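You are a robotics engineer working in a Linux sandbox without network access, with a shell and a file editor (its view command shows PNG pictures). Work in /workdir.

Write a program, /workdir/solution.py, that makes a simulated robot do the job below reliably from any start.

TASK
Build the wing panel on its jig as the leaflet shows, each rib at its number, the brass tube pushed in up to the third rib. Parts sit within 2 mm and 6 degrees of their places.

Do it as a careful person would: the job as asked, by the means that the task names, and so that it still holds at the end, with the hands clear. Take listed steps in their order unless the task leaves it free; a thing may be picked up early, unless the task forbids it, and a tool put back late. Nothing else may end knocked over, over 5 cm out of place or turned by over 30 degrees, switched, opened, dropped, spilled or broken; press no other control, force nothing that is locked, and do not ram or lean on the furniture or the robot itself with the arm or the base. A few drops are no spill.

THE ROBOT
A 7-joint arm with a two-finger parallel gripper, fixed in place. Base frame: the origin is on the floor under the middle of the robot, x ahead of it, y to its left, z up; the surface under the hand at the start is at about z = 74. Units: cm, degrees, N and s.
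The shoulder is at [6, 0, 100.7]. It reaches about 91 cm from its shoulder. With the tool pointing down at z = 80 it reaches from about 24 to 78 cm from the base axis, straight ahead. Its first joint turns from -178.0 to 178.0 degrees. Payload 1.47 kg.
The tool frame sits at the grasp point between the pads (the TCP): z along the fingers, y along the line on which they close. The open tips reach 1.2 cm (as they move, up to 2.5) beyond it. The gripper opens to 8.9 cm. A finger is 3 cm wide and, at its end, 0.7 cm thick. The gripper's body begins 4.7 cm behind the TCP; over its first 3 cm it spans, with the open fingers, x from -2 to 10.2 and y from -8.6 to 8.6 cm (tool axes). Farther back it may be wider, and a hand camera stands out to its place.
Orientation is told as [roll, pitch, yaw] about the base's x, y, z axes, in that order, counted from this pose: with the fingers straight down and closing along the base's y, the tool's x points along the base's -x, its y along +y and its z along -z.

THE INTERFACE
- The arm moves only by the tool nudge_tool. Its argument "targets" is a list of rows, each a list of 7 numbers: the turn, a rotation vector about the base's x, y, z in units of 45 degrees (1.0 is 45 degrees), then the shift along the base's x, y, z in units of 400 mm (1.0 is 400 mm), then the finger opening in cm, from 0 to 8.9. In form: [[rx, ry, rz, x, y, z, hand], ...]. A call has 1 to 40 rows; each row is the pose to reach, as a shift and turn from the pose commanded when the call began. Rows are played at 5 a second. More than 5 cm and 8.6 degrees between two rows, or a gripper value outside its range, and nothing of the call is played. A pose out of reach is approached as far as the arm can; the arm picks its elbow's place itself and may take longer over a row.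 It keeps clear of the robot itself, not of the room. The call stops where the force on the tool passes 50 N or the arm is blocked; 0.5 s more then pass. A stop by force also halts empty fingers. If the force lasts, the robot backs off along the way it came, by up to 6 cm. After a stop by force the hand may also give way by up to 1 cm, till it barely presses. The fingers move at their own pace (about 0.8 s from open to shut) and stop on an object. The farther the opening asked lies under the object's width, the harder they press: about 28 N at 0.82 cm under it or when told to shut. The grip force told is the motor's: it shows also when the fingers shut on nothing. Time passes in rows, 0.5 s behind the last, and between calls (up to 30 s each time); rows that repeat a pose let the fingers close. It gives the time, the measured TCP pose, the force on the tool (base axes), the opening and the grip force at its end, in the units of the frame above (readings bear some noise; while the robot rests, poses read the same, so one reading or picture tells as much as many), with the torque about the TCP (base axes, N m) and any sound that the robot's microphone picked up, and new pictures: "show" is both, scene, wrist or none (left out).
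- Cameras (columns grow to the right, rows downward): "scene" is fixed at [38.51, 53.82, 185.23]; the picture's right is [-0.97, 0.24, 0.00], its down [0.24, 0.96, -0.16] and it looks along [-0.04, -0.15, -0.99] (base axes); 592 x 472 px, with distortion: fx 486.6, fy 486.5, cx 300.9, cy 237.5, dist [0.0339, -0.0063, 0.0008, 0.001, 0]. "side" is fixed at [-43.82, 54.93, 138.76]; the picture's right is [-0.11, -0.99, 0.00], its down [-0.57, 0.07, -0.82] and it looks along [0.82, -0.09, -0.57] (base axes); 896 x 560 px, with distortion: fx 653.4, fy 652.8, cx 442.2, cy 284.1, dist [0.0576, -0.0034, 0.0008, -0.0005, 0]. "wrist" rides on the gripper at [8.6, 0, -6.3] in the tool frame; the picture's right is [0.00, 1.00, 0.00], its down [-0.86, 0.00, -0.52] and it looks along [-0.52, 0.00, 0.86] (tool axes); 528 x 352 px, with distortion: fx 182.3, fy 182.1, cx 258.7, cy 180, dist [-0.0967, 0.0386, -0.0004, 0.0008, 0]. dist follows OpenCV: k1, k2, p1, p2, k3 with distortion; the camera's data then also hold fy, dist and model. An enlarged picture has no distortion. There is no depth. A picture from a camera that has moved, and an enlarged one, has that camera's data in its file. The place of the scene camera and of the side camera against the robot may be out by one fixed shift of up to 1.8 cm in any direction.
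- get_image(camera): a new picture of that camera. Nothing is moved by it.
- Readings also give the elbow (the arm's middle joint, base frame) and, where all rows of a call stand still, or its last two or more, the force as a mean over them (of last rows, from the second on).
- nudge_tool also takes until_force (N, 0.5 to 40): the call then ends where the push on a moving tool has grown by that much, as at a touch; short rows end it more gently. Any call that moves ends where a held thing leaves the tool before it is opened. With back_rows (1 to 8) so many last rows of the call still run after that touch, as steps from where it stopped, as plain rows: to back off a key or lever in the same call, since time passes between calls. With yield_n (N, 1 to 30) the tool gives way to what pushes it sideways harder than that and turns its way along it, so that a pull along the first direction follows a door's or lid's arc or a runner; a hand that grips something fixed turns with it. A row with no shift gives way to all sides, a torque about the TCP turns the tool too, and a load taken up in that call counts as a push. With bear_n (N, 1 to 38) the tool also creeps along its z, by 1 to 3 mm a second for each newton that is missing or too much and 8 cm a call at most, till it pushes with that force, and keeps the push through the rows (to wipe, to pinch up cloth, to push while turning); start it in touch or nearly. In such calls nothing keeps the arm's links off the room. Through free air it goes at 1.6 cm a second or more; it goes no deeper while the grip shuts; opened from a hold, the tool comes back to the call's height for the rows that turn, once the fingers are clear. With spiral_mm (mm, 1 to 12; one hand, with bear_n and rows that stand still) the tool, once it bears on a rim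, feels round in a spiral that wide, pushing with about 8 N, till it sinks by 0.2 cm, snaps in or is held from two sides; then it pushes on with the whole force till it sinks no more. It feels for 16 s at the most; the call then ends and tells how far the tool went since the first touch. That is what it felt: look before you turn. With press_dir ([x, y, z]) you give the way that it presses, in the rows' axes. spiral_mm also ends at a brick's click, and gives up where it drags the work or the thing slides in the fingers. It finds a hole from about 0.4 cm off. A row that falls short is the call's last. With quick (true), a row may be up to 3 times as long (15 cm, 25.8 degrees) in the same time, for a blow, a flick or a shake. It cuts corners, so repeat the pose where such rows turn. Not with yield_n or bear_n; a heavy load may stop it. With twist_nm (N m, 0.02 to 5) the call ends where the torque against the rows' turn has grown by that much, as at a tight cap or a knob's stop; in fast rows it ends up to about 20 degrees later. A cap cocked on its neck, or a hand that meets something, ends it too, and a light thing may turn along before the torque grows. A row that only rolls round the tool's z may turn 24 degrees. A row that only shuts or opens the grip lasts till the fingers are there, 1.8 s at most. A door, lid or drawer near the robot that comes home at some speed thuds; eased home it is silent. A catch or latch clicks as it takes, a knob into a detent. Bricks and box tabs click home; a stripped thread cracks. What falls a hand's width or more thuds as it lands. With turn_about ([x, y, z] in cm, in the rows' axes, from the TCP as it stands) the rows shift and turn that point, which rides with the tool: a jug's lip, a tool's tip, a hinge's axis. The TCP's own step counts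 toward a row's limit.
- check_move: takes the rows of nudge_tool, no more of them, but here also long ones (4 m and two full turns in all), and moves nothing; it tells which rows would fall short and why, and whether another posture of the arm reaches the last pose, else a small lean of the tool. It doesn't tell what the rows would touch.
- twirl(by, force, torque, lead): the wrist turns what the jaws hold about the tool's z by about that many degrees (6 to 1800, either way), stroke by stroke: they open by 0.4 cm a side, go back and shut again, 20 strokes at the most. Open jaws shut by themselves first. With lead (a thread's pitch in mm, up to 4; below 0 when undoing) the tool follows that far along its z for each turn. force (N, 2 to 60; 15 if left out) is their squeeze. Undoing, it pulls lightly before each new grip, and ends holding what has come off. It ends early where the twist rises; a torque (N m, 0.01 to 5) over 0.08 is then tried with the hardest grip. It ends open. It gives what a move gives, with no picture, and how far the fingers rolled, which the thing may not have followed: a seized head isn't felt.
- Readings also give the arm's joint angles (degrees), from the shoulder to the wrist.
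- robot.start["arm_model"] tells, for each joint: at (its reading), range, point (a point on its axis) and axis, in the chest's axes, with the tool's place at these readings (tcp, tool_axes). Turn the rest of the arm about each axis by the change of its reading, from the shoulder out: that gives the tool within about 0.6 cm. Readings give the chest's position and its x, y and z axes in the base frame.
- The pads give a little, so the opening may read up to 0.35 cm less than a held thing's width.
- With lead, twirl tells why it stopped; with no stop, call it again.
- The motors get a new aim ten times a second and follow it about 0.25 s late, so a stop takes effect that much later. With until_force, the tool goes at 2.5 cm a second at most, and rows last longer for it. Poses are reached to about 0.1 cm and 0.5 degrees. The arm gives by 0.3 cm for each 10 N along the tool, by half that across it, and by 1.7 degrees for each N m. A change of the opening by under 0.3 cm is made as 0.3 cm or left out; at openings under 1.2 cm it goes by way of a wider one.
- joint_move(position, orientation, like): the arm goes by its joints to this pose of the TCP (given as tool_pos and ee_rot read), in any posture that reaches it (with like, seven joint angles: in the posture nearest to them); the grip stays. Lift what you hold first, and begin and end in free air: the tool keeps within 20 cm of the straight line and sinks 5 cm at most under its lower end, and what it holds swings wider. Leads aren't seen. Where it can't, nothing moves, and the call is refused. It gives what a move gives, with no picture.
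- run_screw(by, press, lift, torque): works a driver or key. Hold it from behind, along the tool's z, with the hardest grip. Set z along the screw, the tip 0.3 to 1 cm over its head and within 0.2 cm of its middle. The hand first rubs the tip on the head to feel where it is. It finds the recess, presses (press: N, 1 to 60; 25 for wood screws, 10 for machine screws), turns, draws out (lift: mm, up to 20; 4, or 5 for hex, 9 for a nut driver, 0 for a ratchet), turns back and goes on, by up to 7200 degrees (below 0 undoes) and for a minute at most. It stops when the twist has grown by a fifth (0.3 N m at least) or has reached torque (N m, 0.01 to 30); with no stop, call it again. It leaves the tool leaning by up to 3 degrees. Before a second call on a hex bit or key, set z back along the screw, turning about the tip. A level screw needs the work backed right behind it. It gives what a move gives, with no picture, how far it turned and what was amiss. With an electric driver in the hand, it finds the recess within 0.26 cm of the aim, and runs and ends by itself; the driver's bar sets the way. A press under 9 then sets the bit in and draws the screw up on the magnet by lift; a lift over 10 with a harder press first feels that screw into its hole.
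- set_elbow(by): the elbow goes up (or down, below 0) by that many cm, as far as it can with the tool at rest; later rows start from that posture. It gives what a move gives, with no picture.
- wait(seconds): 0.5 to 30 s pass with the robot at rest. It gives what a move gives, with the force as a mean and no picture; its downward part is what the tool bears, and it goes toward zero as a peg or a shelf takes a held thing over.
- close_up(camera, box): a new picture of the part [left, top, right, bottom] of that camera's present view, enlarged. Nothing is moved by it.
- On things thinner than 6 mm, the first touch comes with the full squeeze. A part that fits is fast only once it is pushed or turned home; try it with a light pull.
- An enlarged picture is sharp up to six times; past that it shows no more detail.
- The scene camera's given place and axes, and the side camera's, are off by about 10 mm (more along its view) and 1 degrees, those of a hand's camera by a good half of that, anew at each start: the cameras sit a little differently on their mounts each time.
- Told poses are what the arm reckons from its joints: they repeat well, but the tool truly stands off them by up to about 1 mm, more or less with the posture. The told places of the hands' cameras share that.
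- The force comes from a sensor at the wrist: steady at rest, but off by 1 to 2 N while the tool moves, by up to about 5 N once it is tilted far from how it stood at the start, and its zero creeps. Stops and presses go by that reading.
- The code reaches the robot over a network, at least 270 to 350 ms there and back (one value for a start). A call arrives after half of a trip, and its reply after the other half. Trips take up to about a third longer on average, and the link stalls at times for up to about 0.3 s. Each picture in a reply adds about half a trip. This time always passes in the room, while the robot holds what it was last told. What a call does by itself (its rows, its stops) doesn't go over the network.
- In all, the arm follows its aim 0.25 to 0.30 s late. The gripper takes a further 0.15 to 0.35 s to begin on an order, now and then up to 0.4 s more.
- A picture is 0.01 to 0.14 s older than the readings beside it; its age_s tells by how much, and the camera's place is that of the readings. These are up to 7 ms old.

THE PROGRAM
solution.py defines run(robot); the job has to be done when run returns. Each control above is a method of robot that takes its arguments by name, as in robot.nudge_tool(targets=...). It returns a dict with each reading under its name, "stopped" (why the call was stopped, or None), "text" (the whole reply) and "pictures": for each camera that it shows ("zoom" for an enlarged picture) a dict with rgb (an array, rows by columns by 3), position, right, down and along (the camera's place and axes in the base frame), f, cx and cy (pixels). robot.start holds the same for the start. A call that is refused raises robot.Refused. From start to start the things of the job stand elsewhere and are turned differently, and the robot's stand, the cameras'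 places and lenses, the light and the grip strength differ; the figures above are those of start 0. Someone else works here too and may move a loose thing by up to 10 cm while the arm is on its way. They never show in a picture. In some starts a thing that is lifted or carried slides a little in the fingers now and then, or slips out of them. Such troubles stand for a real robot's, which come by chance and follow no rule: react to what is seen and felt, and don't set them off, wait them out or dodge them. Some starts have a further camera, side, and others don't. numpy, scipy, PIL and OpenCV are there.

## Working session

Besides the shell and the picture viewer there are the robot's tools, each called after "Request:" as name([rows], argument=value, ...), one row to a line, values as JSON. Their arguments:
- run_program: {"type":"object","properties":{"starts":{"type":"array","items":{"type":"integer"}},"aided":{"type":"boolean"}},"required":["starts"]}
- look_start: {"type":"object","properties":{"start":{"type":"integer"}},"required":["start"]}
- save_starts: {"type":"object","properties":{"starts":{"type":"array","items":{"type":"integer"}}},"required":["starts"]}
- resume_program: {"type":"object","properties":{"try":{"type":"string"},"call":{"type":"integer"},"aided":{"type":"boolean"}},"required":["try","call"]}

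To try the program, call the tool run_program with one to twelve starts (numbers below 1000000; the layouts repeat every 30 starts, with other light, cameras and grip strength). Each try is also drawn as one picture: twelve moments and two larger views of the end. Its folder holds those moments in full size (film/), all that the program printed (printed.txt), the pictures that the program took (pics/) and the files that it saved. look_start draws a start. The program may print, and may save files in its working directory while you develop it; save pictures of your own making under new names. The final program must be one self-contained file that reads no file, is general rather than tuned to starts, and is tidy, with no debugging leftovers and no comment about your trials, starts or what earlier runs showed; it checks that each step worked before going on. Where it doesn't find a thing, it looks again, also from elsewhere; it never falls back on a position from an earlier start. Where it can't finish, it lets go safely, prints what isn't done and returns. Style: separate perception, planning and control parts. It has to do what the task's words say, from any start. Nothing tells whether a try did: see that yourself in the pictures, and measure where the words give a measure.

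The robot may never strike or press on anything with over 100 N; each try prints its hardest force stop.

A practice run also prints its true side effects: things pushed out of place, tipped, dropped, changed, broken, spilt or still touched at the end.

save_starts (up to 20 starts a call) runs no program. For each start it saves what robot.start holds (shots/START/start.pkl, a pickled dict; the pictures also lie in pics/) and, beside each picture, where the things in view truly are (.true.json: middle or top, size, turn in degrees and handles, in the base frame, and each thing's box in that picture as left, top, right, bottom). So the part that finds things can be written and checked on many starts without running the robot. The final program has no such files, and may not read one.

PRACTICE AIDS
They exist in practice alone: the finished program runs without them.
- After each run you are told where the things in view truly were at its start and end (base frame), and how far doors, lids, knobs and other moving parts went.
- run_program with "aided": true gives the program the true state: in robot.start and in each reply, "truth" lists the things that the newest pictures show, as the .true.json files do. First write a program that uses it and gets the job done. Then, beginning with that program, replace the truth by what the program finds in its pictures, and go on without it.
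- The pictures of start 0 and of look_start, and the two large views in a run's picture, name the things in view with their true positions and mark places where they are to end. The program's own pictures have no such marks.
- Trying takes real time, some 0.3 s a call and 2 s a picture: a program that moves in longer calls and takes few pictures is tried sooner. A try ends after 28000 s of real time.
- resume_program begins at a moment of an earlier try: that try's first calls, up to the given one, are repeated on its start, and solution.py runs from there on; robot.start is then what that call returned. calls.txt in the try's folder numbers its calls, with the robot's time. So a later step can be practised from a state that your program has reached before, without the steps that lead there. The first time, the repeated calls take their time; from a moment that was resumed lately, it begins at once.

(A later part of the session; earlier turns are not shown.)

```bash
cd /workdir; cat src/50_plan.py
```

```text
# ======================================================================================
# Planning: grasps and places
# ======================================================================================

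UP = np.array([0.0, 0.0, 1.0])
SAFE_HEIGHT = 6.6       # what travels stays over this
TIGHTEST_FOLD = 13.5    # how near the wrist can come to the shoulder
EASY_FOLD = 20.0        # and how near it comes for a mere look
SAG = 0.06              # how far a carried part may come to hang down, for each cm from the fingers
TUBE_STUB = 1.3         # the tube is let go this far short of W3, and then pushed
TURNING_LEAN = 62       # a quarter turn begins at this lean, so that the camera ends clear of the mat
TURNING_DROP = 0.3
TURNING_YAWS = (-35, -65)       # a lying part is laid so for its quarter turn, which suits the wrist
SHOVE_RUN_UP = 0.8
OVERHANG = 1.3          # a flat rib that sticks out this far over a stand's side tips up against it
PARKING = [(33, -10), (39, -10), (28, -10), (33, -15), (-32, -15.3), (33, 13), (-32, 13)]


def hand(heading, lean=0.0):
    """The tool pointing down with its camera toward `heading`; a lean swings the tips that way."""
    return turn("z", heading) @ turn("x", 180) @ turn("y", lean)


def split_heading(tool):
    """A tool's heading, and the least tilt that takes the upright tool to it."""
    tilt = Rotation.align_vectors([tool[:3, 2]], [-UP])[0]
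    return bearing(tilt.inv().apply(tool[:3, 0])), tilt.as_rotvec(degrees=True)


def lowest(bodies):
    return min(carry(frame, shape.corners if shape in (PALM, CAMERA_BODY) else shape.points)[:, 2].min()
               for shape, frame in bodies)


def raised(frame, height):
    return shift(z=height) @ frame


def drawn_back(tool, distance):
    """The pose moved as nearly upward as the plane of the pads allows."""
    return shift(*distance * unit(UP - tool[2, 1] * tool[:3, 1])) @ tool


@dataclass
class Grasp:
    grip: np.ndarray            # the tool's pose in the part's frame
    width: float
    cost: float = 0.0
    shallow: bool = False       # whether the tips have to feel their way down to the ground
    swing: np.ndarray = None    # how the shutting pads move the part, in its own frame

    def gripped(self, frame):
        """Where a part that lay at that pose is once the pads have shut."""
        return frame if self.swing is None else frame @ self.swing

    def tool(self, frame):
        return self.gripped(frame) @ self.grip

    def short_of(self, tool):
        """How near to that pose the tool comes by measure; a shallow grasp goes the last bit by feel."""
        return drawn_back(tool, 0.2 * self.shallow)

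    @property
    def span(self):
        """The room that the part takes between the open pads."""
        return self.width if self.swing is None else self.width + 0.9


@dataclass
class Move:
    action: str                 # "seat", "thread", "lay", "straighten", "trim" or "shove"
    part: Part
    grasp: Grasp
    opening: float              # of the fingers on their way to the part
    target: np.ndarray          # where the part is let go


def is_alike(move, other):
    """Whether two moves take hold of the same part in much the same way."""
    if move.part is not other.part or move.action != other.action:
        return False
    first, second = move.grasp.grip, other.grasp.grip
    if move.action not in ("lay", "shove"):
        return np.allclose(first, second)
    tips = carry(first - second, (0, 0, finger_reach(move.grasp.width)))
    return np.linalg.norm(tips) < 0.7 and abs(first[:3, 1] @ second[:3, 1]) > 0.9


def cheapest(grasps):
    return sorted(grasps, key=lambda grasp: grasp.cost)


def pinch(tips, axes, width, cost=0.0):
    return Grasp(shift(*tips) @ axes @ shift(z=-finger_reach(width)), width, cost)


def squared(hold, planned):
    """A part's pose in the tool's frame once the pads have pressed it flat between them, as planned."""
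    normal = hold[:3, :3] @ planned[1, :3]
    result = pose(hold[:3, 3], Rotation.align_vectors([(0, 1, 0)], [normal])[0].as_matrix() @ hold[:3, :3])
    result[1, 3] = planned[1, 3]
    return result


def corner_rise(lean):
    """How far the middle of a leaning finger tip lies over its lower corner."""
    return FINGER_WIDTH / 2 * abs(np.sin(np.radians(lean)))


def seating_grasps(part):
    """The grasps with which a part can be put in its place."""
    if part.kind == "rib":
        return [pinch((0, y, z + corner_rise(lean)), hand(90, lean), RIB_THICKNESS, lean / 20 + abs(y - 2.7) / 4 + z)
                for lean in range(0, 45, 5) for y in (2.7, 3.4, 2.12, 4.5, 0.8, 6.3) for z in (0.3, 0.9)]
    if part.kind == "tube":
        return [pinch((-x, 0, -0.5), hand(180), 0.6, x) for x in (6.2, 6.45)]
    if part.kind == "mount":
        return [pinch((x, 0, z), hand(heading, lean), 2.0, abs(x) + z + abs(lean) / 20)
                for heading in (180, 0) for x in (0, 0.35, -0.35) for z in (-0.3, -0.1, 0.1) for lean in (0, 12, -12)]
    if part.kind == "servo":
        return [pinch((x, 0, 0.25), hand(heading), 1.2, abs(x)) for heading in (180, 0) for x in (0, 0.35, -0.35)]
    side = part.shape.most[1] * 2
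    return [pinch((x, 0, -side / 2 - depth), hand(heading), side, abs(x) / 12 + (heading == 0) * 0.1 - depth)
            for heading in (180, 0) for x in RIB_PITCH * np.array([0, 1, -1]) for depth in (0.55, 0.2, -0.1)]


def pinches(shape, frame, axis, centre, offsets, insets, leans):
    """Yields grasps from above that shut along one axis of a shape which lies at that pose. They sit
    at the offsets from the centre, and the tips stay short of the shape's underside by the insets."""
    rise, across, reach = frame[2, :3], np.eye(3)[axis], np.ptp(shape.corners, axis=0).max() / 2 + 1
    down = unit(rise[axis] * across - rise)
    for side, offset in itertools.product((1, -1) if abs(rise[axis]) < 0.75 else (), offsets):
        upright = pose(centre, np.c_[side * np.cross(across, down), side * across, down]) @ shift(x=offset)
        points = carry(inverse(upright), shape.points)
        depths = points[np.abs(points[:, 0]) < FINGER_WIDTH / 2, 2]
        for inset, lean in itertools.product(insets if len(depths) else (), leans):
            tips = upright @ shift(z=depths.max() - inset - corner_rise(lean)) @ turn("y", lean)
            points = carry(inverse(tips), shape.points)
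            bite = points[(np.abs(points[:, 0]) < FINGER_WIDTH / 2) & (points[:, 2] < 0)]
            depth = -bite[:, 2].min(initial=0)
            if 0.17 < depth < 3.7 and (width := np.ptp(bite[:, 1])) > 0.25:
                cost = 2 * abs(offset) / reach + abs(lean) / 25 + inset + 0.4 / depth + width / 8 + 2 * abs(rise[axis])
                grip = tips @ shift(0, bite[:, 1].min() + width / 2, -finger_reach(width))
                yield Grasp(grip, width, cost, depth < 0.45)


def handling_grasps(part):
    """Grasps for taking a part, however it lies, to where it can be gripped anew."""
    shape, frame, origin = part.shape, part.pose, np.zeros(3)
    if part.kind in LONG:
        offsets = shape.most[0] * np.linspace(-0.6, 0.6, 9)
        return list(pinches(shape, frame, 1, origin, offsets, (-0.3, 0.1), (0, 20, -20)))
    if part.kind in SMALL:
        offsets, insets, leans = 0.8 * np.arange(-4, 5), (0.15, 0.45, 0.8, 1.5), (0, 25, -25, 45, -45)
        return [grasp for axis in range(3) for grasp in pinches(shape, frame, axis, origin, offsets, insets, leans)]
    edges = pinches(shape, frame, 2, origin, 1.2 * np.arange(-10, 11), (0.1,), (0, 12, -12, 24, -24))
    tilt = np.degrees(np.arctan2(frame[2, 0], abs(frame[2, 2]))) * np.sign(frame[2, 2])
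    swing = shift(z=1.6) @ turn("y", np.clip(tilt, -25, 25)) @ shift(z=-1.6) if abs(tilt) > 8 else None
    faces = pinches(shape, frame if swing is None else frame @ swing, 0, (0, 1.5, 0), 1.5 * np.arange(-4, 5),
                    (0.5, 0.9, 1.3, 1.75), (0, 15, -15, 30, -30)) if abs(tilt) < 65 else ()
    return [*(replace(grasp, swing=swing) for grasp in faces),
            *(replace(grasp, cost=grasp.cost + 3) for grasp in edges if grasp.width > 1.3)]


def fingers_behind(part, way):
    """Yields poses of the shut fingers from which they shove a part that way, as grasps."""
    course = shift(*landmarks(part, part.pose)[1]) @ turn("z", bearing(way))
    points = carry(inverse(course), carry(part.pose, part.shape.points))
    for side, aside, lift in itertools.product((90, -90, 0, 180), (0, 0.9, -0.9), (0.1, 0.6)):
        half_width, half_depth = (FINGER_WIDTH / 2, 0.7) if side % 180 else (0.7, FINGER_WIDTH / 2)
        met = points[np.abs(points[:, 1] - aside) < half_width - 0.2]
        rear = met[met[:, 0] < met[:, 0].min(initial=0) + 0.5]
        if len(rear) and np.ptp(rear[:, 2]) > lift + 0.15:
            tips = course @ shift(rear[:, 0].min() - half_depth - SHOVE_RUN_UP, aside, rear[:, 2].min() + lift)
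            grasp = pinch((0, 0, 0), inverse(part.pose) @ tips @ hand(side), 0)
            yield replace(grasp, shallow=np.ptp(rear[:, 2]) < 0.5)


def laid(part, axes, x=0.0, y=0.0):
    """The pose of a part that rests on the mat with its middle at that place, turned as `axes`."""
    points = carry(axes, part.shape.points)
    low, high = points.min(axis=0), points.max(axis=0)
    return shift(x - (low[0] + high[0]) / 2, y - (low[1] + high[1]) / 2, -low[2]) @ axes


def resting_axes(frame):
    """How a small part that lies so is to be laid down: with the same side up, and ready
    for a quarter turn toward upright from the +x side."""
    axis = np.abs(frame[2, :3]).argmax()
    up, ahead = np.eye(3)[axis] * np.sign(frame[2, axis]), np.eye(3)[0 if axis == 2 else 2]
    return pose(axes=np.array([ahead, np.cross(up, ahead), up]))


def is_upright(frame):
    return resting_axes(frame)[2, 2] > 0.5


def turning_grasp(part):
    """A grasp for the quarter turn, as deep as the mat allows before and after it."""
    axes = resting_axes(part.pose)
    corners = carry(axes, part.shape.corners)
    x, _, z = corners.min(axis=0) + 0.14
    tips = (x - TURNING_DROP + corner_rise(90 - TURNING_LEAN), 0, z + corner_rise(TURNING_LEAN))
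    grasp = pinch(tips, hand(180, TURNING_LEAN), np.ptp(corners[:, 1]))
    return Grasp(inverse(axes) @ grasp.grip, grasp.width)


def rests(part, frame):
    """Places, the best first, where a part that is now at that pose can be laid down to be gripped anew."""
    if part.kind == "rib":
        stands = sorted(STANDS, key=lambda x: abs(x - 20))
        aside, height = STAND_WIDTH / 2 + OVERHANG, STAND_TOP + RIB_THICKNESS / 2
        tipping = [shift(x + side * aside, 3.3, height) @ turn("y", -90 * side) for x in stands for side in (1, -1)]
        return [shift(x, STAND_LINE, STAND_FLOOR) for x in stands] + tipping
    if part.kind == "tube":
        return [shift(*CRADLE) @ shift(x=x) @ turn("z", yaw) for x in (-0.2, -1.3) for yaw in (0, 180)]
    if part.kind in RODS:
        return [shift(0, y, RACK_TOP + part.shape.most[2]) @ turn("z", yaw)
                for y in (-12.2, -9.1, -15.3, -5.9) for yaw in (0, 180)]
    yaws = (0, 180) if is_upright(frame) else TURNING_YAWS
    return [laid(part, turn("z", yaw) @ resting_axes(frame), x, y) for x, y in PARKING for yaw in yaws]


def sidings(rod):
    """Places on the rack, the nearest first, to which a rod can be moved out of the way."""
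    lines = sorted([rod.pose[1, 3], *np.arange(-15.8, -5.2, 0.7)], key=lambda y: abs(y - rod.pose[1, 3]))
    return [shift(x, y, RACK_TOP + rod.shape.most[2]) for y in lines if y < -5.2 for x in (0, -4.7, 4.7)]


def parkings(part, hold, width):
    """Poses in which a part, held so by an upright tool, comes down on the open mat."""
    frames = [laid(part, pose(axes=(hand(heading) @ hold)[:3, :3]), x, y) for heading in (180, 0) for x, y in PARKING]
    return [raised(frame, max(0.0, 0.15 - lowest(finger_bodies(frame @ inverse(hold), width)))) for frame in frames]


def nearest_twin(part, frame):
    """Of the poses that look alike for this part, the one most like its seat's. A rod is taken
    to lie level across its width."""
    if part.kind in ("rib", "servo"):
        return frame
    if part.kind in LONG:
        across = unit(np.cross(UP, frame[:3, 0]))
        frame = pose(frame[:3, 3], np.c_[frame[:3, 0], across, np.cross(frame[:3, 0], across)])
    return frame if frame[0, 0] > 0 else frame @ turn("z", 180)


def landmarks(part, frame):
    """A part's one end, its middle and its other end."""
    middle = (part.shape.least + part.shape.most) / 2
    half = (part.shape.most - part.shape.least) / 2
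    return carry(frame, middle + np.outer((-1, 0, 1), half * (half == half.max())))


def displacement(part, frame, other):
    return np.linalg.norm(landmarks(part, frame) - landmarks(part, other), axis=1).max()


def is_within(part, frame, limits, angle=180):
    """Whether a part's landmarks are that near to where that pose has them, along the three axes."""
    return (part.pose is not None and gap(part.pose, frame)[1] < angle
            and (np.abs(landmarks(part, part.pose) - landmarks(part, frame)) < limits).all())


def is_in_stand(part):
    return any(is_within(part, shift(x, STAND_LINE, STAND_FLOOR), (0.3, 2.5, 0.3), 8) for x in STANDS)


def is_threaded(part):
    """Whether the part is the tube and runs through the holes of W1 and W2."""
    return part.kind == "tube" and is_within(part, part.seat, (4.2, 0.4, 0.4))


def is_askew(part):
    """Whether the part is a rib that stands in its clips, but leans."""
    return part.kind == "rib" and is_within(part, part.seat, (0.45, 0.3, 0.25), 18) and not is_seated(part)


def is_free_to_slide(part):
    """Whether the part is one of the upper rods, which have no end stops."""
    return part.kind in RODS and part.seat[2, 3] > SLOT_FLOOR + 1


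def is_adrift(part):
    """Whether the part is an upper rod that lies in its notches, but too far along them."""
    return is_free_to_slide(part) and is_within(part, part.seat, (2.0, 0.25, 0.2)) and not is_seated(part)


def is_seated(part):
    if part.kind == "tube":
        return is_within(part, part.seat, (0.3, 0.4, 0.4))
    along = min(0.105 + 0.01 * len(part.visited), 0.17) if is_free_to_slide(part) else 0.3
    return is_within(part, part.seat, (along, 0.25, 0.2), 4 if part.kind == "rib" else 5)


def is_astray(part):
    """Whether the part lies on the jig, away from its seat."""
    return (part.pose is not None and not (part.done or is_askew(part) or is_adrift(part) or is_threaded(part))
            and (ground_height(*landmarks(part, part.pose)[:, :2].T) == JIG_TOP).any())


def room_among(bodies, tool, opening):
    """The gap that the gripper keeps to the bodies on its way down to the pose."""
    least = 0.5
    for distance in (0, 0.7, 1.5, 3):
        if least > 0:
            least = clearance(gripper_bodies(drawn_back(tool, distance), opening), bodies, least)
    return least


def lies_under(part, frame, others):
    lifted = [(part.shape, raised(frame, height)) for height in np.arange(0.3, 3, 0.15)]
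    return clearance(lifted, [(other.shape, other.pose) for other in others], 0.1) < -0.04


def next_probe(felt, first, span):
    """Where to feel for a seat next, or None: by the deepest try so far, on the side to which the part
    was pushed there. `felt` lists each try's place, how far it fell short, and that push."""
    if not felt:
        return first
    least = min(short for _, short, _ in felt)
    place, _, push = next(result for result in felt if result[1] < least + 0.05)
    lattice = first + 0.08 * np.array(list(itertools.product(*(range(-count, count + 1) for count in span))))
    fresh = [probe for probe in lattice if not any(np.allclose(probe, result[0]) for result in felt)]
    return min(fresh, key=lambda probe: np.linalg.norm(probe - place - 0.04 * np.clip(push, -1.5, 1.5)), default=None)


# ======================================================================================
# Planning: ways and moves
# ======================================================================================

class Planner:
    """Chooses views, grasps and ways, from the arm's build and from what stands on the table."""

    def __init__(self, model, parts):
        points, axes = np.array(model["point"]), np.array(model["axis"])
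        self.span = np.linalg.norm(points[3] - points[1]) + np.linalg.norm(points[5] - points[3])
        offset = np.array(model["tcp"]) - points[5]
        self.hand_length = abs(offset @ axes[6])
        self.wrist_offset = np.linalg.norm(np.cross(offset, axes[6]))
        self.shoulder = None        # known once the board is
        self.parts = parts

    # ---------------------------------------------------------------- the arm

    def twist(self, tool):
        """The tool's heading against the direction in which the arm points."""
        return wrap(split_heading(tool)[0] - bearing(tool[:3, 3] - self.shoulder))

    def reaches(self, tool, fold=TIGHTEST_FOLD):
        flange = carry(tool, (0, 0, -self.hand_length))
        inward = self.shoulder - flange
        wrist = flange + self.wrist_offset * unit(inward - (inward @ tool[:3, 2]) * tool[:3, 2])
        stretch = np.linalg.norm(wrist - self.shoulder)
        return tool[2, 2] < -0.4 and fold < stretch < self.span - 1.3 and abs(self.twist(tool)) < 160

    def rolled(self, hold, frame):
        """A hold of the tube, rolled about its axis as far as the arm needs to take it to that pose."""
        holds = [hold @ turn("x", -roll) for roll in (0, 6, 12, 18)]
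        return next((rolled for rolled in holds if self.reaches(frame @ inverse(rolled))), holds[-1])

    def clear_pose(self):
        """A pose high over the board, straight ahead of the shoulder."""
        return shift(self.shoulder[0], 0, 30) @ hand(90)

    def aloft(self, tool, load=None):
        """The pose raised, if need be, to where the hand and its load pass over everything."""
        low = lowest(gripper_bodies(tool, 2.0))
        if load:
            low = min(low, lowest([(load[0], tool @ load[1])]) - SAG * lever_arms(load[0]).max())
        return raised(tool, max(0.0, SAFE_HEIGHT - low))

    def way(self, start, twist, goal, opening, load=None):
        """Poses from `start`, where the wrist has the given twist, over everything to above the goal."""
        ends = [self.aloft(tool, load) for tool in (start, goal)]
        twists = (twist, self.twist(goal))
        headings = [bearing(tool[:3, 3] - self.shoulder) + angle for tool, angle in zip(ends, twists)]
        headings = [near + wrap(split_heading(tool)[0] - near) for tool, near in zip(ends, headings)]
        tilts = [split_heading(tool)[1] for tool in ends]
        swing = max(abs(headings[1] - headings[0]), np.linalg.norm(tilts[1] - tilts[0]))
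        count = 2 + int(max(gap(*ends)[0] / 8, swing / 15))
        for bow in (0, -4, 4, -8, -14):
            poses = []
            for share in np.linspace(0, 1, count):
                place = ends[0][:3, 3] * (1 - share) + ends[1][:3, 3] * share + (0, bow * np.sin(np.pi * share), 0)
                tilt = motion(np.r_[0, 0, 0, tilts[0] * (1 - share) + tilts[1] * share])
                tool = shift(*place) @ tilt @ hand(headings[0] * (1 - share) + headings[1] * share)
                poses.append(self.aloft(tool, load))
            bodies = [body for tool in poses[1:-1] for body in gripper_bodies(tool, opening)]
            bodies += [(load[0], tool @ load[1]) for tool in poses[1:-1] if load]
            if clearance(bodies, KEEP_OUT) > 0.3:
                break
        return poses

    def viewpoint(self, mount, target, headings, distance, leans):
        """A free pose from which the camera looks at the target, for the first heading that has one."""
        for heading, lean, extra in itertools.product(headings, (*leans, 15, 30, 42, 0, -15), (0, 4)):
            axes = hand(heading, lean)
            tool = self.aloft(shift(*(target - carry(axes @ mount, (0, 0, distance + extra)))) @ axes)
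            if self.reaches(tool, EASY_FOLD) and clearance(gripper_bodies(tool, WIDE_OPEN), KEEP_OUT) > 0.5:
                return tool
        return None

    # ---------------------------------------------------------------- room

    def room(self, part, tool, opening):
        return room_among(surroundings(self.parts, part), tool, opening)

    def has_room(self, part, tool, opening, least):
        return self.reaches(tool) and self.reaches(raised(tool, 6)) and self.room(part, tool, opening) > least

    def widest_opening(self, part, tool, width, spare):
        """The opening that leaves most room on both sides of the fingers, and that room."""
        room, opening = max((min(extra / 2, self.room(part, tool, width + extra)), width + extra) for extra in spare)
        return opening, room

    def unplaced(self, without):
        return [part for part in self.parts if part is not without and part.pose is not None and not part.done]

    def is_built_in(self, part, frame):
        """Whether that pose is about the part's seat, and a part of a later step is seated on it."""
        later = [other for other in self.parts[self.parts.index(part) + 1:] if other.done]
        return displacement(part, frame, part.seat) < 1 and lies_under(part, frame, later)

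    def is_pinned(self, part):
        """Whether the part can't be lifted without lifting another."""
        if part.kind != "tube" and displacement(part, part.pose, part.seat) < 1:
            return self.is_built_in(part, part.pose) or lies_under(part, part.pose, self.unplaced(part))
        others = [other for other in self.parts if other is not part and other.pose is not None]
        return lies_under(part, part.pose, others)

    def vacant(self, part, targets, ignored=None):
        """Those of the targets that are free; first those that leave most room beside the other loose parts."""
        others = [(other.shape, other.pose) for other in self.unplaced(part) if other is not ignored]
        gaps = [(clearance([(part.shape, target)], others, 2.2), target) for target in targets
                if clearance([(part.shape, target)], FURNITURE, 0.1) > -0.05]
        least = 0.2 if part.kind == "rib" else 2.1
        return [target for room, target in sorted(gaps, key=lambda pair: -pair[0]) if room > least]

    # ---------------------------------------------------------------- moves

    def openings(self, part, grasps, least):
        """Yields the grasps that leave the fingers that much room, the best first, each with its opening."""
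        for grasp in cheapest(grasps):
            tool = grasp.short_of(grasp.tool(part.pose))
            if self.has_room(part, tool, grasp.span, least):
                opening, room = self.widest_opening(part, tool, grasp.span, (1.3, 0.9, 0.6, 0.4))
                if room > least:
                    yield grasp, opening

    def transfers(self, action, part, grasps, targets, least):
        """Yields the moves that take a part to one of the targets or, without any, to the open mat."""
        for grasp, opening in self.openings(part, grasps, least):
            places = self.vacant(part, parkings(part, inverse(grasp.grip), grasp.width)) if targets is None else targets
            for target in places:
                if self.has_room(part, grasp.short_of(target @ grasp.grip), grasp.width + 0.5, least / 2):
                    yield Move(action, part, grasp, opening, target)
                    break

    def straightenings(self, part):
        """Yields moves that pinch a leaning rib upright where it stands."""
        grasps = [replace(grasp, swing=inverse(part.pose) @ part.seat) for grasp in seating_grasps(part)]
        for grasp, opening in self.openings(part, grasps, 0.1):
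            yield Move("straighten", part, grasp, opening, part.seat)

    def rightings(self, part):
        """Yields moves that give a small part a quarter turn toward upright, if it lies flat."""
        axes = resting_axes(part.pose)
        yaw = turn("z", bearing(part.pose[:3, :3] @ axes[0, :3]))
        if not is_upright(part.pose) and gap(pose(axes=part.pose[:3, :3]), yaw @ axes)[1] < 15:
            spots = [laid(part, yaw @ turn("y", -90) @ axes, x, y) for x, y in PARKING]
            targets = [raised(spot, TURNING_DROP) for spot in self.vacant(part, spots)]
            yield from self.transfers("lay", part, [turning_grasp(part)], targets, 0.05)

    def clearings(self, part, grasps, movable, places=()):
        """Yields moves that take some of the movable parts from over a part, from where a grasp
        of it needs room, or from places where it might be laid."""
        fixed = surroundings([other for other in self.parts if other not in movable], part)
        tools = ((grasp.tool(part.pose), grasp) for grasp in cheapest(grasps))
        fingers = (finger_bodies(tool, grasp.span + 1.3) for tool, grasp in tools
                   if self.reaches(tool) and room_among(fixed, grasp.short_of(tool), grasp.span + 0.6) > 0.22)
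        frames = [*places, *(raised(part.pose, height) for height in (0, 0.5, 1))]
        needed = [(part.shape, frame) for frame in frames] + next(fingers, [])

        def leeway(other, frame):
            return clearance([(other.shape, frame)], needed, 0.35)

        for other in movable:
            if leeway(other, other.pose) < 0.2 and not self.is_pinned(other):
                spots = sidings(other) if other.kind in RODS else rests(other, other.pose)
                spots = [spot for spot in self.vacant(other, spots, part) if leeway(other, spot) > 0.25]
                yield from self.transfers("lay", other, handling_grasps(other), spots, 0.1)

    def shoves(self, part, grasps):
        """Yields moves that slide a part, before the shut fingers, to where one of its best grasps has room;
        without any grasps, just as far as it will go."""
        others, grasps = surroundings(self.parts, part), cheapest(grasps)[:12]
        first, _, last = landmarks(part, part.pose)
        for distance, angle in itertools.product((1, 2, 4, 7, 11) if grasps else (14, 7, 3), (90, 270, 180, 0)):
            way = turn("z", bearing(last - first) + angle)[:3, 0]
            frames = [shift(*length * way) @ part.pose for length in np.arange(distance, -0.1, -0.5)]
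            roomy = (self.has_room(part, drawn_back(grasp.tool(frames[0]), 0.2), grasp.span + 0.9, 0.22)
                     for grasp in grasps)
            if ((np.abs(landmarks(part, frames[0])[1, :2]) < (BENCH_END - 5, 16)).all()
                    and clearance([(part.shape, raised(frame, 0.15)) for frame in frames], others, 0.1) > -0.06
                    and (not grasps or any(roomy))):
                clear = (grasp for grasp in fingers_behind(part, way)
                         if all(self.has_room(part, raised(grasp.tool(frame), 0.2), 0, 0.1) for frame in frames[::-1]))
                for grasp in itertools.islice(clear, 1):
                    yield Move("shove", part, grasp, 0.0, shift(*SHOVE_RUN_UP * way) @ frames[0])

    def moves(self, part):
        """Yields the moves that bring a part nearer to its seat, the best first."""
        if is_askew(part):
            yield from self.straightenings(part)
        if is_adrift(part):
            yield from self.transfers("trim", part, seating_grasps(part), [part.seat], 0.1)
        if self.is_built_in(part, part.pose):
            return
        action, seat = ("thread", shift(x=-TUBE_STUB) @ part.seat) if part.kind == "tube" else ("seat", part.seat)
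        is_due = all(other.done for other in self.parts[:self.parts.index(part)])
        grasps, pinned = handling_grasps(part), self.is_pinned(part)
        elsewhere = [rest for rest in self.vacant(part, rests(part, part.pose))
                     if displacement(part, nearest_twin(part, rest), part.pose) > (0.3 if part.kind == "tube" else 1)]
        elsewhere.sort(key=lambda rest: sum(displacement(part, rest, old) < 1 for old in part.visited[1:]))
        for least in () if pinned else (0.22, 0.07):
            if is_due and (part.kind != "rib" or is_in_stand(part)):
                yield from self.transfers(action, part, seating_grasps(part), [seat], least)
            if part.kind in SMALL:
                yield from self.rightings(part)
            yield from self.transfers("lay", part, grasps, elsewhere, least)
            yield from self.clearings(part, grasps, self.unplaced(part))
        if pinned:
            yield from self.clearings(part, grasps, self.unplaced(part))
        else:
            small = [other for other in self.unplaced(part) if other.kind in SMALL]
            yield from self.clearings(part, [], small, rests(part, part.pose) if part.kind == "rib" else ())
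            yield from self.transfers("lay", part, grasps, None, 0.07)
        yield from self.shoves(part, grasps)
        seated = [other for other in self.parts if other.done and not self.is_built_in(other, other.seat)]
        yield from self.transfers("lay", part, grasps if pinned else [], None, 0.07)
        yield from self.clearings(part, grasps, self.unplaced(part) + seated)
        yield from self.shoves(part, [])

    def way_out(self, part, frame, hold, width):
        """A place where a held part, now at that pose, can be laid down."""
        fallback = parkings(part, hold, width)
        return next((rest for rest in self.vacant(part, rests(part, frame) + fallback)
                     if self.has_room(part, drawn_back(rest @ inverse(hold), 0.2), width + 0.5, 0)), fallback[0])
```

```bash
cd /workdir; for s in 53 83 122; do echo "=== $s"; n=$(grep -n "no way" runs/030_start$s/debug.txt | cut -d: -f1); sed -n "$((n-14)),$((n+14))p" runs/030_start$s/debug.txt | sed -E 's/ +/ /g' | cut -c1-230; done
```

```text
=== 53
[381] !! would fall short: row 14, 15, 16, 17, 18, 19 (row 14: joint 7 at its end (1 is at the shoulder); short by 0.8 cm and 103.0 degrees; another posture of the arm reaches the last pose)
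[382] !! would fall short: row 14, 15, 16, 17, 18, 19 (row 14: joint 7 at its end (1 is at the shoulder); short by 0.9 cm and 109.0 degrees; another posture of the arm reaches the last pose)
[383] !! would fall short: row 19, 20, 21, 22, 23, 24, 25, 26, 27, 28 (row 19: joint 7 at its end (1 is at the shoulder); short by 0.2 cm and 113.0 degrees; another posture of the arm reaches the last pose)
[384] !! would fall short: row 14, 15, 16, 17, 18, 19 (row 14: joint 7 at its end (1 is at the shoulder); short by 0.7 cm and 102.0 degrees; another posture of the arm reaches the last pose)
[385] !! would fall short: row 14, 15, 16, 17, 18, 19 (row 14: joint 7 at its end (1 is at the shoulder); short by 0.9 cm and 113.0 degrees; another posture of the arm reaches the last pose)
[386] !! would fall short: row 19, 20, 21, 22, 23, 24, 25, 26, 27 (row 19: joint 7 at its end (1 is at the shoulder); short by 0.3 cm and 117.0 degrees; another posture of the arm reaches the last pose)
[387] !! would fall short: row 14, 15, 16, 17, 18, 19 (row 14: joint 7 at its end (1 is at the shoulder); short by 0.9 cm and 114.0 degrees; another posture of the arm reaches the last pose)
[388] !! would fall short: row 19, 20, 21, 22, 23, 24, 25, 26, 27 (row 19: joint 7 at its end (1 is at the shoulder); short by 0.3 cm and 117.0 degrees; another posture of the arm reaches the last pose)
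[389] !! would fall short: row 14, 15, 16, 17, 18, 19 (row 14: joint 7 at its end (1 is at the shoulder); short by 0.9 cm and 113.0 degrees; another posture of the arm reaches the last pose)
[390] !! would fall short: row 19, 20, 21, 22, 23, 24, 25, 26, 27 (row 19: joint 7 at its end (1 is at the shoulder); short by 0.1 cm and 116.0 degrees; another posture of the arm reaches the last pose)
[391] !! would fall short: row 14, 15, 16, 17, 18, 19 (row 14: joint 7 at its end (1 is at the shoulder); short by 0.9 cm and 115.0 degrees; another posture of the arm reaches the last pose)
[392] !! would fall short: row 20, 21, 22, 23, 24, 25, 26, 27 (row 20: joint 7 at its end (1 is at the shoulder); short by 0.3 cm and 117.0 degrees; another posture of the arm reaches the last pose)
[393] !! would fall short: row 14, 15, 16, 17, 18, 19 (row 14: joint 7 at its end (1 is at the shoulder); short by 0.9 cm and 114.0 degrees; another posture of the arm reaches the last pose)
[394] !! would fall short: row 19, 20, 21, 22, 23, 24, 25, 26, 27 (row 19: joint 7 at its end (1 is at the shoulder); short by 0.3 cm and 117.0 degrees; another posture of the arm reaches the last pose)
[394] PRINT servo mount: no way was found to take hold of it
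[394] == servo mount step 3 clock 713.7 cpu 92 joints [ -13. -1. 6. 133. 0. 48. -127.]
[400] fit#89 locate servo mount guess [ 46.3 -6.3 -1. 0. 0.1 -88.1] -> [ 46.3 -6.3 -0.9 0. 0. -88.1] t 4.6
[401] MOVE servo mount lay to [ 33. -10. 0.6 0. 0. 0. ] from [ 46.3 -6.3 -0.9 0. 0. -88.1] grip [0. 0.8 2.2] hd 2 tilt [0. 0. 0.] op 6.1
[403] fit#90 wide/sight_closely servo mount d [-0.02 0.02 0. -0.11 -0.15 0.06] m 0.88 327
[418] move TOUCH at [33.02 -9.16 2.82] togo [-0.02 -0. -1.07] f [0.9 0.3 0.6] w 5.19
[426] fit#91 locate servo mount guess [ 33. -10. 0.6 0.1 0.2 -0. ] -> [ 33.1 -10.1 0.6 1. 0. -0.1] t 4.9
[426] == servo mount step 4 clock 804.4 cpu 102 joints [-20. -7. -26. 146. -5. 40. 48.]
[427] MOVE servo mount seat from [ 33.1 -10.1 0.6 1. 0. -0.1] grip [-0. -0. 2.5] hd 180 tilt [1. 0. 0.] op 3.3
[430] fit#92 wide/sight_closely servo mount d [-0. -0. 0.01 -0.73 0.1 0. ] m 0.95 273
[442] fit#93 jig_offset JIG d [ 0.04 -0.01 0.02 0.01 0. -0.01] m 0.87 497
[446] move TOUCH at [0.08 5.44 6.02] togo [-0. -0.05 -0.93] f [0.4 0.2 1.1] w 2.01
[451] fit#94 jig_offset JIG d [-0.01 -0.01 0.02 -0. -0.01 -0.02] m 0.82 680
[454] fit#95 jig_offset JIG d [ 0.02 -0.03 0.02 0. 0. 0.01] m 0.8 621
[454] fit#96 wide/inspect servo mount d [ 0.08 0.01 -0.03 -0.19 -0.03 0.06] m 0.94 594
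=== 83
[393] !! would fall short: row 14, 15, 16, 17, 18, 19 (row 14: joint 7 at its end (1 is at the shoulder); short by 0.8 cm and 103.0 degrees; another posture of the arm reaches the last pose)
[394] !! would fall short: row 14, 15, 16, 17, 18, 19 (row 14: joint 7 at its end (1 is at the shoulder); short by 0.9 cm and 110.0 degrees; another posture of the arm reaches the last pose)
[395] !! would fall short: row 19, 20, 21, 22, 23, 24, 25, 26, 27, 28 (row 19: joint 7 at its end (1 is at the shoulder); short by 0.2 cm and 113.0 degrees; another posture of the arm reaches the last pose)
[396] !! would fall short: row 14, 15, 16, 17, 18, 19 (row 14: joint 7 at its end (1 is at the shoulder); short by 0.7 cm and 102.0 degrees; another posture of the arm reaches the last pose)
[397] !! would fall short: row 14, 15, 16, 17, 18, 19 (row 14: joint 7 at its end (1 is at the shoulder); short by 0.8 cm and 113.0 degrees; another posture of the arm reaches the last pose)
[398] !! would fall short: row 19, 20, 21, 22, 23, 24, 25, 26, 27 (row 19: joint 7 at its end (1 is at the shoulder); short by 0.3 cm and 117.0 degrees; another posture of the arm reaches the last pose)
[399] !! would fall short: row 14, 15, 16, 17, 18, 19 (row 14: joint 7 at its end (1 is at the shoulder); short by 1.0 cm and 114.0 degrees; another posture of the arm reaches the last pose)
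[400] !! would fall short: row 19, 20, 21, 22, 23, 24, 25, 26, 27 (row 19: joint 7 at its end (1 is at the shoulder); short by 0.3 cm and 117.0 degrees; another posture of the arm reaches the last pose)
[401] !! would fall short: row 14, 15, 16, 17, 18, 19 (row 14: joint 7 at its end (1 is at the shoulder); short by 0.8 cm and 113.0 degrees; another posture of the arm reaches the last pose)
[402] !! would fall short: row 19, 20, 21, 22, 23, 24, 25, 26, 27 (row 19: joint 7 at its end (1 is at the shoulder); short by 0.3 cm and 117.0 degrees; another posture of the arm reaches the last pose)
[403] !! would fall short: row 14, 15, 16, 17, 18, 19 (row 14: joint 7 at its end (1 is at the shoulder); short by 1.0 cm and 115.0 degrees; another posture of the arm reaches the last pose)
[404] !! would fall short: row 19, 20, 21, 22, 23, 24, 25, 26, 27 (row 19: joint 7 at its end (1 is at the shoulder); short by 0.3 cm and 117.0 degrees; another posture of the arm reaches the last pose)
[405] !! would fall short: row 14, 15, 16, 17, 18, 19 (row 14: joint 7 at its end (1 is at the shoulder); short by 1.0 cm and 114.0 degrees; another posture of the arm reaches the last pose)
[406] !! would fall short: row 19, 20, 21, 22, 23, 24, 25, 26, 27 (row 19: joint 7 at its end (1 is at the shoulder); short by 0.3 cm and 117.0 degrees; another posture of the arm reaches the last pose)
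[406] PRINT servo mount: no way was found to take hold of it
[406] == servo mount step 3 clock 770.8 cpu 105 joints [ -11. -4. 4. 134. 0. 50. -127.]
[412] fit#93 locate servo mount guess [ 46.3 -6.4 -0.9 0.1 0.1 -88.1] -> [ 46.3 -6.4 -0.9 0.2 -0. -88.1] t 4.4
[413] MOVE servo mount lay to [ 33. -10. 0.6 0. 0. 0. ] from [ 46.3 -6.4 -0.9 0.2 -0. -88.1] grip [0. 0.8 2.2] hd 2 tilt [0. 0. 0.] op 6.1
[415] fit#94 wide/sight_closely servo mount d [-0. -0. 0.02 -0.46 -0.14 0.02] m 0.92 328
[430] move TOUCH at [32.98 -9.23 2.87] togo [ 0.02 0.04 -1.03] f [ 0.4 -0.3 0.1] w 5.21
[438] fit#95 locate servo mount guess [ 33. -10. 0.6 0.2 0.3 -0.2] -> [ 33. -10. 0.6 0.3 0.1 -0.3] t 4.7
[438] == servo mount step 4 clock 864.8 cpu 114 joints [-18. -6. -27. 145. -4. 41. 48.]
[439] !! would fall short: row 20, 21 (row 20: joint 7 at its end (1 is at the shoulder); short by 1.0 cm and 48.0 degrees; another posture of the arm reaches the last pose)
[440] MOVE servo mount seat from [ 33. -10. 0.6 0.3 0.1 -0.3] grip [0. 0. 2.5] hd 0 tilt [0. 0. 0.] op 3.3
[442] fit#96 wide/sight_closely servo mount d [ 0.01 0.02 0. -0.15 -0.33 -0.01] m 0.82 292
[454] fit#97 jig_offset JIG d [-0.01 0.01 0.01 -0. -0. -0. ] m 0.85 543
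[458] move TOUCH at [-0.01 5.47 7.72] togo [-0. -0.06 -2.6 ] f [ 0.6 -0.4 0.8] w 2.01
[463] move TOUCH at [-0.03 5.39 6.81] togo [ 0.02 -0.06 -1.69] f [ 0.7 -0.1 -0.3] w 2.01
[468] move TOUCH at [-0.11 5.36 6.78] togo [ 0.01 -0.03 -1.66] f [ 0.5 -0.2 0. ] w 2.01
=== 122
[422] !! would fall short: row 16, 17, 18, 19 (row 16: joint 7 at its end (1 is at the shoulder); short by 2.3 cm and 127.0 degrees; another posture of the arm reaches the last pose)
[423] !! would fall short: row 16, 17, 18, 19 (row 16: joint 7 at its end (1 is at the shoulder); short by 2.2 cm and 122.0 degrees; another posture of the arm reaches the last pose)
[424] !! would fall short: row 16, 17, 18, 19 (row 16: joint 7 at its end (1 is at the shoulder); short by 2.3 cm and 125.0 degrees; another posture of the arm reaches the last pose)
[425] !! would fall short: row 16, 17, 18, 19 (row 16: joint 7 at its end (1 is at the shoulder); short by 2.2 cm and 120.0 degrees; another posture of the arm reaches the last pose)
[426] !! would fall short: row 16, 17, 18, 19 (row 16: joint 7 at its end (1 is at the shoulder); short by 2.2 cm and 123.0 degrees; another posture of the arm reaches the last pose)
[427] !! would fall short: row 16, 17, 18, 19 (row 16: joint 7 at its end (1 is at the shoulder); short by 2.3 cm and 129.0 degrees; another posture of the arm reaches the last pose)
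[428] !! would fall short: row 16, 17, 18, 19 (row 16: joint 7 at its end (1 is at the shoulder); short by 2.3 cm and 127.0 degrees; another posture of the arm reaches the last pose)
[429] !! would fall short: row 16, 17, 18, 19 (row 16: joint 7 at its end (1 is at the shoulder); short by 2.2 cm and 123.0 degrees; another posture of the arm reaches the last pose)
[430] !! would fall short: row 16, 17, 18, 19 (row 16: joint 7 at its end (1 is at the shoulder); short by 2.1 cm and 118.0 degrees; another posture of the arm reaches the last pose)
[431] !! would fall short: row 16, 17, 18, 19 (row 16: joint 7 at its end (1 is at the shoulder); short by 2.2 cm and 123.0 degrees; another posture of the arm reaches the last pose)
[432] !! would fall short: row 16, 17, 18, 19 (row 16: joint 7 at its end (1 is at the shoulder); short by 2.3 cm and 125.0 degrees; another posture of the arm reaches the last pose)
[433] !! would fall short: row 16, 17, 18, 19 (row 16: joint 7 at its end (1 is at the shoulder); short by 2.5 cm and 132.0 degrees; another posture of the arm reaches the last pose)
[434] !! would fall short: row 16, 17, 18, 19 (row 16: joint 7 at its end (1 is at the shoulder); short by 2.3 cm and 129.0 degrees; another posture of the arm reaches the last pose)
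[435] !! would fall short: row 16, 17, 18, 19 (row 16: joint 7 at its end (1 is at the shoulder); short by 2.2 cm and 122.0 degrees; another posture of the arm reaches the last pose)
[435] PRINT servo mount: no way was found to take hold of it
[435] == servo mount step 3 clock 778.6 cpu 95 joints [ 12. 31. 34. 93. -19. 62. -114.]
[441] fit#105 locate servo mount guess [48.5 10.5 -0.9 -0. 0.2 53. ] -> [48.5 10.5 -0.9 0. -1. 52.9] t 4.7
[442] MOVE servo mount lay to [ 33. -10. 0.6 0. 0. 0. ] from [48.5 10.5 -0.9 0. -1. 52.9] grip [-1. 0. 2.9] hd 53 tilt [ 20. -15. 0.] op 2.9
[444] fit#106 wide/sight_closely servo mount d [ 0.02 -0.06 0.01 0.42 0.89 -0.03] m 0.71 296
[459] move TOUCH at [ 31.95 -10.01 3.4 ] togo [ 0.03 0.01 -0.98] f [-0.1 -0.1 0.2] w 2.0
[468] fit#107 locate servo mount guess [ 33. -10. 0.5 0.1 -0.2 -0.1] -> [ 32.9 -10. 0.6 0.2 -0.2 0.6] t 5.0
[468] == servo mount step 4 clock 873.4 cpu 105 joints [ 31. 19. -19. 115. 9. 48. 51.]
[469] !! would fall short: row 14, 15, 16, 17, 18, 19, 20, 21 (row 14: joint 7 at its end (1 is at the shoulder); short by 0.0 cm and 15.0 degrees; another posture of the arm reaches the last pose)
[470] MOVE servo mount seat from [ 32.9 -10. 0.6 0.2 -0.2 0.6] grip [0. 0. 2.5] hd 1 tilt [ 0. -0. 0.] op 3.3
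[472] fit#108 wide/sight_closely servo mount d [ 0. -0.02 0.01 0.08 -0.15 -0.03] m 0.77 292
[484] fit#109 jig_offset JIG d [-0. -0.01 0. 0.01 -0. -0.01] m 0.84 537
[488] move TOUCH at [0.06 5.49 6.88] togo [-0.05 -0.1 -1.82] f [-0.1 0.1 0.5] w 2.0
[493] move TOUCH at [-0.04 5.45 6.84] togo [-0.03 -0.07 -1.78] f [-0.1 0.1 0.7] w 2.0
[498] move TOUCH at [0.05 5.33 6.79] togo [-0.04 -0.03 -1.73] f [ 0.1 -0. 0.5] w 2.0
```

```bash
cd /workdir; cat src/60_control.py; for s in 53 122; do echo "=== $s"; n=$(grep -n "no way" runs/030_start$s/debug.txt | cut -d: -f1); sed -n "$((n-52)),$((n-38))p" runs/030_start$s/debug.txt | sed -E 's/ +/ /g' | cut -c1-230; done
```

```text
# ======================================================================================
# Control
# ======================================================================================

class Arm:
    """Moves the tool through poses given in the board's frame."""

    def __init__(self, robot):
        self.robot = robot
        self.board = np.eye(4)                  # the board's pose in the base frame
        self._read(robot.start)
        self.home = pose(self._measured[:3, 3], Rotation.from_matrix(
            np.transpose(np.dot(robot.start["arm_model"]["tool_axes"], robot.start["chest axes"]))).as_matrix())
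        self._aim = self.home
        self.opening = self.width

    def _read(self, reply):
        axes = Rotation.from_euler("xyz", reply["ee_rot"], degrees=True).as_matrix() @ np.diag([-1.0, 1.0, -1.0])
        self._measured = pose(reply["tool_pos"], axes)
        self._force = np.array(reply.get("mean force", reply["wrist_force"]), float)
        self.width = reply["grip_width"]
        self.joints = reply["joint angles"]

    @property
    def tool(self):
        return inverse(self.board) @ self._measured

    @property
    def aim(self):
        return inverse(self.board) @ self._aim

    @property
    def force(self):
        return self._force @ self.board[:3, :3]

    @property
    def is_holding(self):
        return self.width > self.opening + 0.12

    def _rows(self, goals):
        spins = Rotation.from_matrix([goal[:3, :3] @ self._aim[:3, :3].T for goal in goals]).as_rotvec(degrees=True)
        return [[float(value) for value in (*spin / 45, *(goal[:3, 3] - self._aim[:3, 3]) / 40, self.opening)]
                for spin, goal in zip(spins, goals)]

    def _play(self, goals, **options):
        """Plays one row for each pose. Tells whether they ran to their end."""
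        try:
            reply = self.robot.nudge_tool(targets=self._rows(goals), **options)
        except self.robot.Refused as refusal:
            raise Trouble(f"the robot refused a move: {refusal}") from None
        self._read(reply)
        short = any(key.startswith("out of reach") for key in reply)
        if short or reply["stopped"] or "stopped" in reply["text"]:
            self._aim = self._measured
            if "left the tool" in reply["text"]:
                raise Slip("it slipped out of the fingers")
            if short:
                raise Trouble("the arm does not reach there")
            return False
        self._aim = goals[-1]
        return True

    def can_follow(self, poses):
        chosen = np.unique(np.linspace(0, len(poses) - 1, 40).round().astype(int))
        try:
            reply = self.robot.check_move(targets=self._rows([self.board @ poses[k] for k in chosen]))
        except self.robot.Refused:
            return False
        return "would fall short" not in reply["text"]

    def follow(self, poses, stride=4.0, guard=None, rest=1):
        """Goes through the poses in rows of `stride` cm. With a guard it stops at a touch of that
        force and returns False."""
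        goals, last = [], self._aim
        for goal in poses:
            goal = self.board @ goal
            distance, angle = gap(last, goal)
            count = int(np.ceil(max(distance / stride, angle / min(8.0, 4 * stride), 0.01)))
            goals += [blend(last, goal, (k + 1) / count) for k in range(count)]
            last = goal
        goals += [last] * rest
        while goals:
            count = next((k for k, goal in enumerate(goals[:40]) if gap(self._aim, goal)[1] > 165), 40)
            if not self._play(goals[:count], **({"until_force": guard} if guard else {})):
                if guard:
                    return False
                raise Trouble("the arm was stopped on its way")
            goals = goals[count:]
        return True

    def settle(self, goal, stride=2.0):
        """Goes to a pose in free air, and takes out what is left of the error."""
        self.follow([goal], stride)
        for _ in range(2):
            distance, angle = gap(self.tool, goal)
            if distance < 0.05 and angle < 0.2:
                break
            self._aim = self._measured
            self.follow([goal], stride)

    def steer(self, point, place, guard):
        """Takes a point that rides with the tool along x to the place, in short steps that each take
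        out some of the error so far. Returns False at a touch."""
        start = carry(self.tool, point)[0]
        for x in np.linspace(start, place[0], 2 + int(abs(place[0] - start) / 0.6))[1:]:
            error = (x, *place[1:]) - carry(self.tool, point)
            if not self.follow([shift(*error * (1, 0.4, 0.4)) @ self.aim], 0.3, guard):
                return False
        return True

    def change_posture(self, goal, joints):
        """Goes to a pose in free air by the joints, into the posture nearest to those joint angles."""
        goal = self.board @ goal
        angles = Rotation.from_matrix(goal[:3, :3] @ np.diag([-1.0, 1.0, -1.0])).as_euler("xyz", degrees=True)
        try:
            self._read(self.robot.joint_move(position=goal[:3, 3].tolist(), orientation=angles.tolist(), like=joints))
        except self.robot.Refused:
            return
        self._aim = self._measured

    def set_fingers(self, opening):
        self.opening = float(np.clip(opening, 0, WIDE_OPEN))
        self._play([self._aim] * 3)
        for _ in range(3):
            before = self.width
            if abs(self.width - self.opening) < 0.1:
                break
            self._play([self._aim] * 2)
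            if abs(self.width - before) < 0.06:
                break


class Pilot:
    """Takes the hand, and what it holds, from place to place."""

    def __init__(self, robot, parts):
        model = robot.start["arm_model"]
        self.arm = Arm(robot)
        self.eye = Eye(robot, self.arm)
        self.planner = Planner(model, parts)
        self._shoulder = np.array(robot.start["chest position"]) + model["point"][1]
        self.held = None        # the part in the fingers
        self.hold = None        # its pose in the tool's frame

    def set_board(self, board):
        self.arm.board = board
        self.planner.shoulder = carry(inverse(board), self._shoulder)

    def _way(self, goal):
        arm = self.arm
        twist = wrap(self.planner.twist(arm.aim) + arm.joints[-1]) - arm.joints[-1]
        if self.held:
            return self.planner.way(arm.aim, twist, goal, arm.width, (self.held.shape, self.hold))
        return self.planner.way(arm.aim, twist, goal, WIDE_OPEN)

    def travel(self, goal):
        """Goes up, across and down to above the goal, or to the goal if that is high enough.
        An empty hand opens on the way, which clears the camera's view."""
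        self.unwind()
        poses = self._way(goal)
        if poses[0][2, 3] > self.arm.aim[2, 3] + 0.3:
            self.arm.follow(poses[:1], 1.5, rest=0)
        if not self.held:
            self.arm.opening = WIDE_OPEN
        self.arm.follow(poses, 3.0 if self.held else 4.5)

    def unwind(self):
        """Takes an empty hand back to a plain posture if the arm's joints have wound up against each other."""
        arm, home = self.arm, self.planner.clear_pose()
        if not self.held and (np.abs(arm.joints[:5:2]) > (130, 100, 100)).any():
            aloft = self.planner.aloft(arm.aim)
            with contextlib.suppress(Trouble):
                arm.follow([aloft, raised(aloft, max(0.0, home[2, 3] - 6 - aloft[2, 3]))], 2.0)
            if arm.tool[2, 3] > aloft[2, 3] - 1:
                direction = bearing(carry(arm.board, home[:3, 3]) - self._shoulder)
                arm.change_posture(home, [float(direction), 10.0, 0.0, 95.0, 0.0, 75.0, 0.0])

    def can_do(self, move):
        """Asks the robot whether the arm gets through the whole of a move."""
        grasp = move.grasp
        there, goal = grasp.tool(move.part.pose), move.target @ grasp.grip
        load = move.part.shape, inverse(grasp.grip)
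        onward = self.planner.way(there, self.planner.twist(there), goal, grasp.width, load)
        return self.arm.can_follow([*self._way(there), there, *onward, goal])

    def look_from(self, target, headings, distance, leans=(0,)):
        """Brings the camera to look at the target. Tells whether that could be done."""
        tool = self.planner.viewpoint(self.eye.mount, np.array(target, float), headings, distance, leans)
        for _ in range(0 if tool is None else 2):
            with contextlib.suppress(Trouble):
                self.travel(tool)
                return True
        return False

    def jig_offset(self):
        """The jig's pose as the arm's readings have it from here."""
        view = self.eye.wide()
        bodies = [(part.shape, part.pose) for part in self.planner.parts if part.pose is not None]
        if self.held:
            bodies.append((self.held.shape, view.tool @ self.hold))
        fit = fit_shape([view], JIG, np.eye(4), (0.08, 0.08, 0.03, 0.04, 0.04, 0.15), bodies)
        return fit.pose if fit.match > 0.4 else np.eye(4)

    def near_views(self, part, frame):
        """Enlarged pictures of a part at or under the fingers."""
        points = carry(frame, part.shape.points[::5])
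        if part.kind in SMALL:
            return [self.eye.close(points)]
        ahead = carry(inverse(self.arm.tool), points)[:, 0]
        groups = [points[ahead > 1.5], points[ahead < (0 if part.kind == "rib" else 1.5)]]
        return [self.eye.close(group, 0.5) for group in groups if len(group)]


=== 53
[354] fit#78 ends/inspect ? d [-0.06 0. 0. 0. 0. 0. ] m 0.63 20
[354] fit#79 wide/inspect lower spar d [ 0. -0.01 0.02 -0. -0.05 0.05] m 0.83 2078
[354] fit#80 ends/inspect ? d [-0.06 0. 0. 0. 0. 0. ] m 0.63 20
[354] fit#81 wide/inspect rib W1 d [ 0.02 -0.04 -0.02 -0.32 0.32 -0.02] m 0.83 1147
[354] fit#82 wide/inspect rib W2 d [ 0.04 -0. -0.03 -0.23 -0.08 0.01] m 0.8 1663
[354] fit#83 wide/inspect rib W3 d [ 0.01 -0.01 -0.04 -0.17 0.3 0.16] m 0.81 1818
[354] fit#84 wide/inspect rib W4 d [ 0.02 -0.02 -0.04 -0.14 0.33 0.01] m 0.81 1427
[354] fit#85 wide/inspect rib W5 d [ 0.03 -0.03 -0.04 -0.28 0.09 0. ] m 0.81 1532
[354] fit#86 wide/inspect rib W6 d [ 0.02 -0.06 -0.02 -0.44 0.18 0.08] m 0.77 1545
[354] fit#87 wide/inspect rib W7 d [ 0.01 -0.01 -0.01 -0.5 0.25 0. ] m 0.8 1117
[354] fit#88 wide/inspect rib W8 d [ 0.01 -0.05 -0.01 -0.41 0.03 0.01] m 0.81 798
[354] == servo mount step 2 clock 713.7 cpu 88 joints [ -13. -1. 6. 133. 0. 48. -127.]
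[355] !! would fall short: row 14, 15, 16, 17, 18, 19 (row 14: joint 7 at its end (1 is at the shoulder); short by 0.9 cm and 113.0 degrees; another posture of the arm reaches the last pose)
[356] !! would fall short: row 19, 20, 21, 22, 23, 24, 25, 26, 27 (row 19: joint 7 at its end (1 is at the shoulder); short by 0.1 cm and 116.0 degrees; another posture of the arm reaches the last pose)
[357] !! would fall short: row 14, 15, 16, 17, 18, 19 (row 14: joint 7 at its end (1 is at the shoulder); short by 0.9 cm and 114.0 degrees; another posture of the arm reaches the last pose)
=== 122
[395] fit#94 ends/inspect ? d [-0.03 0. 0. 0. 0. 0. ] m 0.58 29
[395] fit#95 wide/inspect lower spar d [ 0. 0.04 -0.01 0. -0. -0.01] m 0.81 2201
[395] fit#96 ends/inspect ? d [-0.03 0. 0. 0. 0. 0. ] m 0.58 29
[395] fit#97 wide/inspect rib W1 d [-0.04 -0.02 -0.04 -0.16 0.61 -0.02] m 0.78 1164
[395] fit#98 wide/inspect rib W2 d [ 0.03 -0.02 -0.03 -0.15 -0.14 -0.02] m 0.8 1714
[395] fit#99 wide/inspect rib W3 d [-0.03 -0.02 -0.03 -0.26 0.23 -0.03] m 0.82 1797
[395] fit#100 wide/inspect rib W4 d [-0. -0.01 -0.03 -0.2 0.14 -0.02] m 0.83 1588
[395] fit#101 wide/inspect rib W5 d [ 0.01 -0.03 -0.03 -0.16 0.25 0.25] m 0.79 1414
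[395] fit#102 wide/inspect rib W6 d [ 0.02 -0.02 -0.03 -0.14 -0.02 0.1 ] m 0.75 1584
[395] fit#103 wide/inspect rib W7 d [-0.02 0.03 -0.02 -0.23 0.14 -0.01] m 0.79 1118
[395] fit#104 wide/inspect rib W8 d [ 0.01 -0.02 -0.01 -0.26 -0.03 0.19] m 0.82 807
[395] == servo mount step 2 clock 778.6 cpu 92 joints [ 12. 31. 34. 93. -19. 62. -114.]
[396] !! would fall short: row 16, 17, 18, 19 (row 16: joint 7 at its end (1 is at the shoulder); short by 2.2 cm and 123.0 degrees; another posture of the arm reaches the last pose)
[397] !! would fall short: row 16, 17, 18, 19 (row 16: joint 7 at its end (1 is at the shoulder); short by 2.3 cm and 125.0 degrees; another posture of the arm reaches the last pose)
[398] !! would fall short: row 16, 17, 18, 19 (row 16: joint 7 at its end (1 is at the shoulder); short by 2.2 cm and 120.0 degrees; another posture of the arm reaches the last pose)
```

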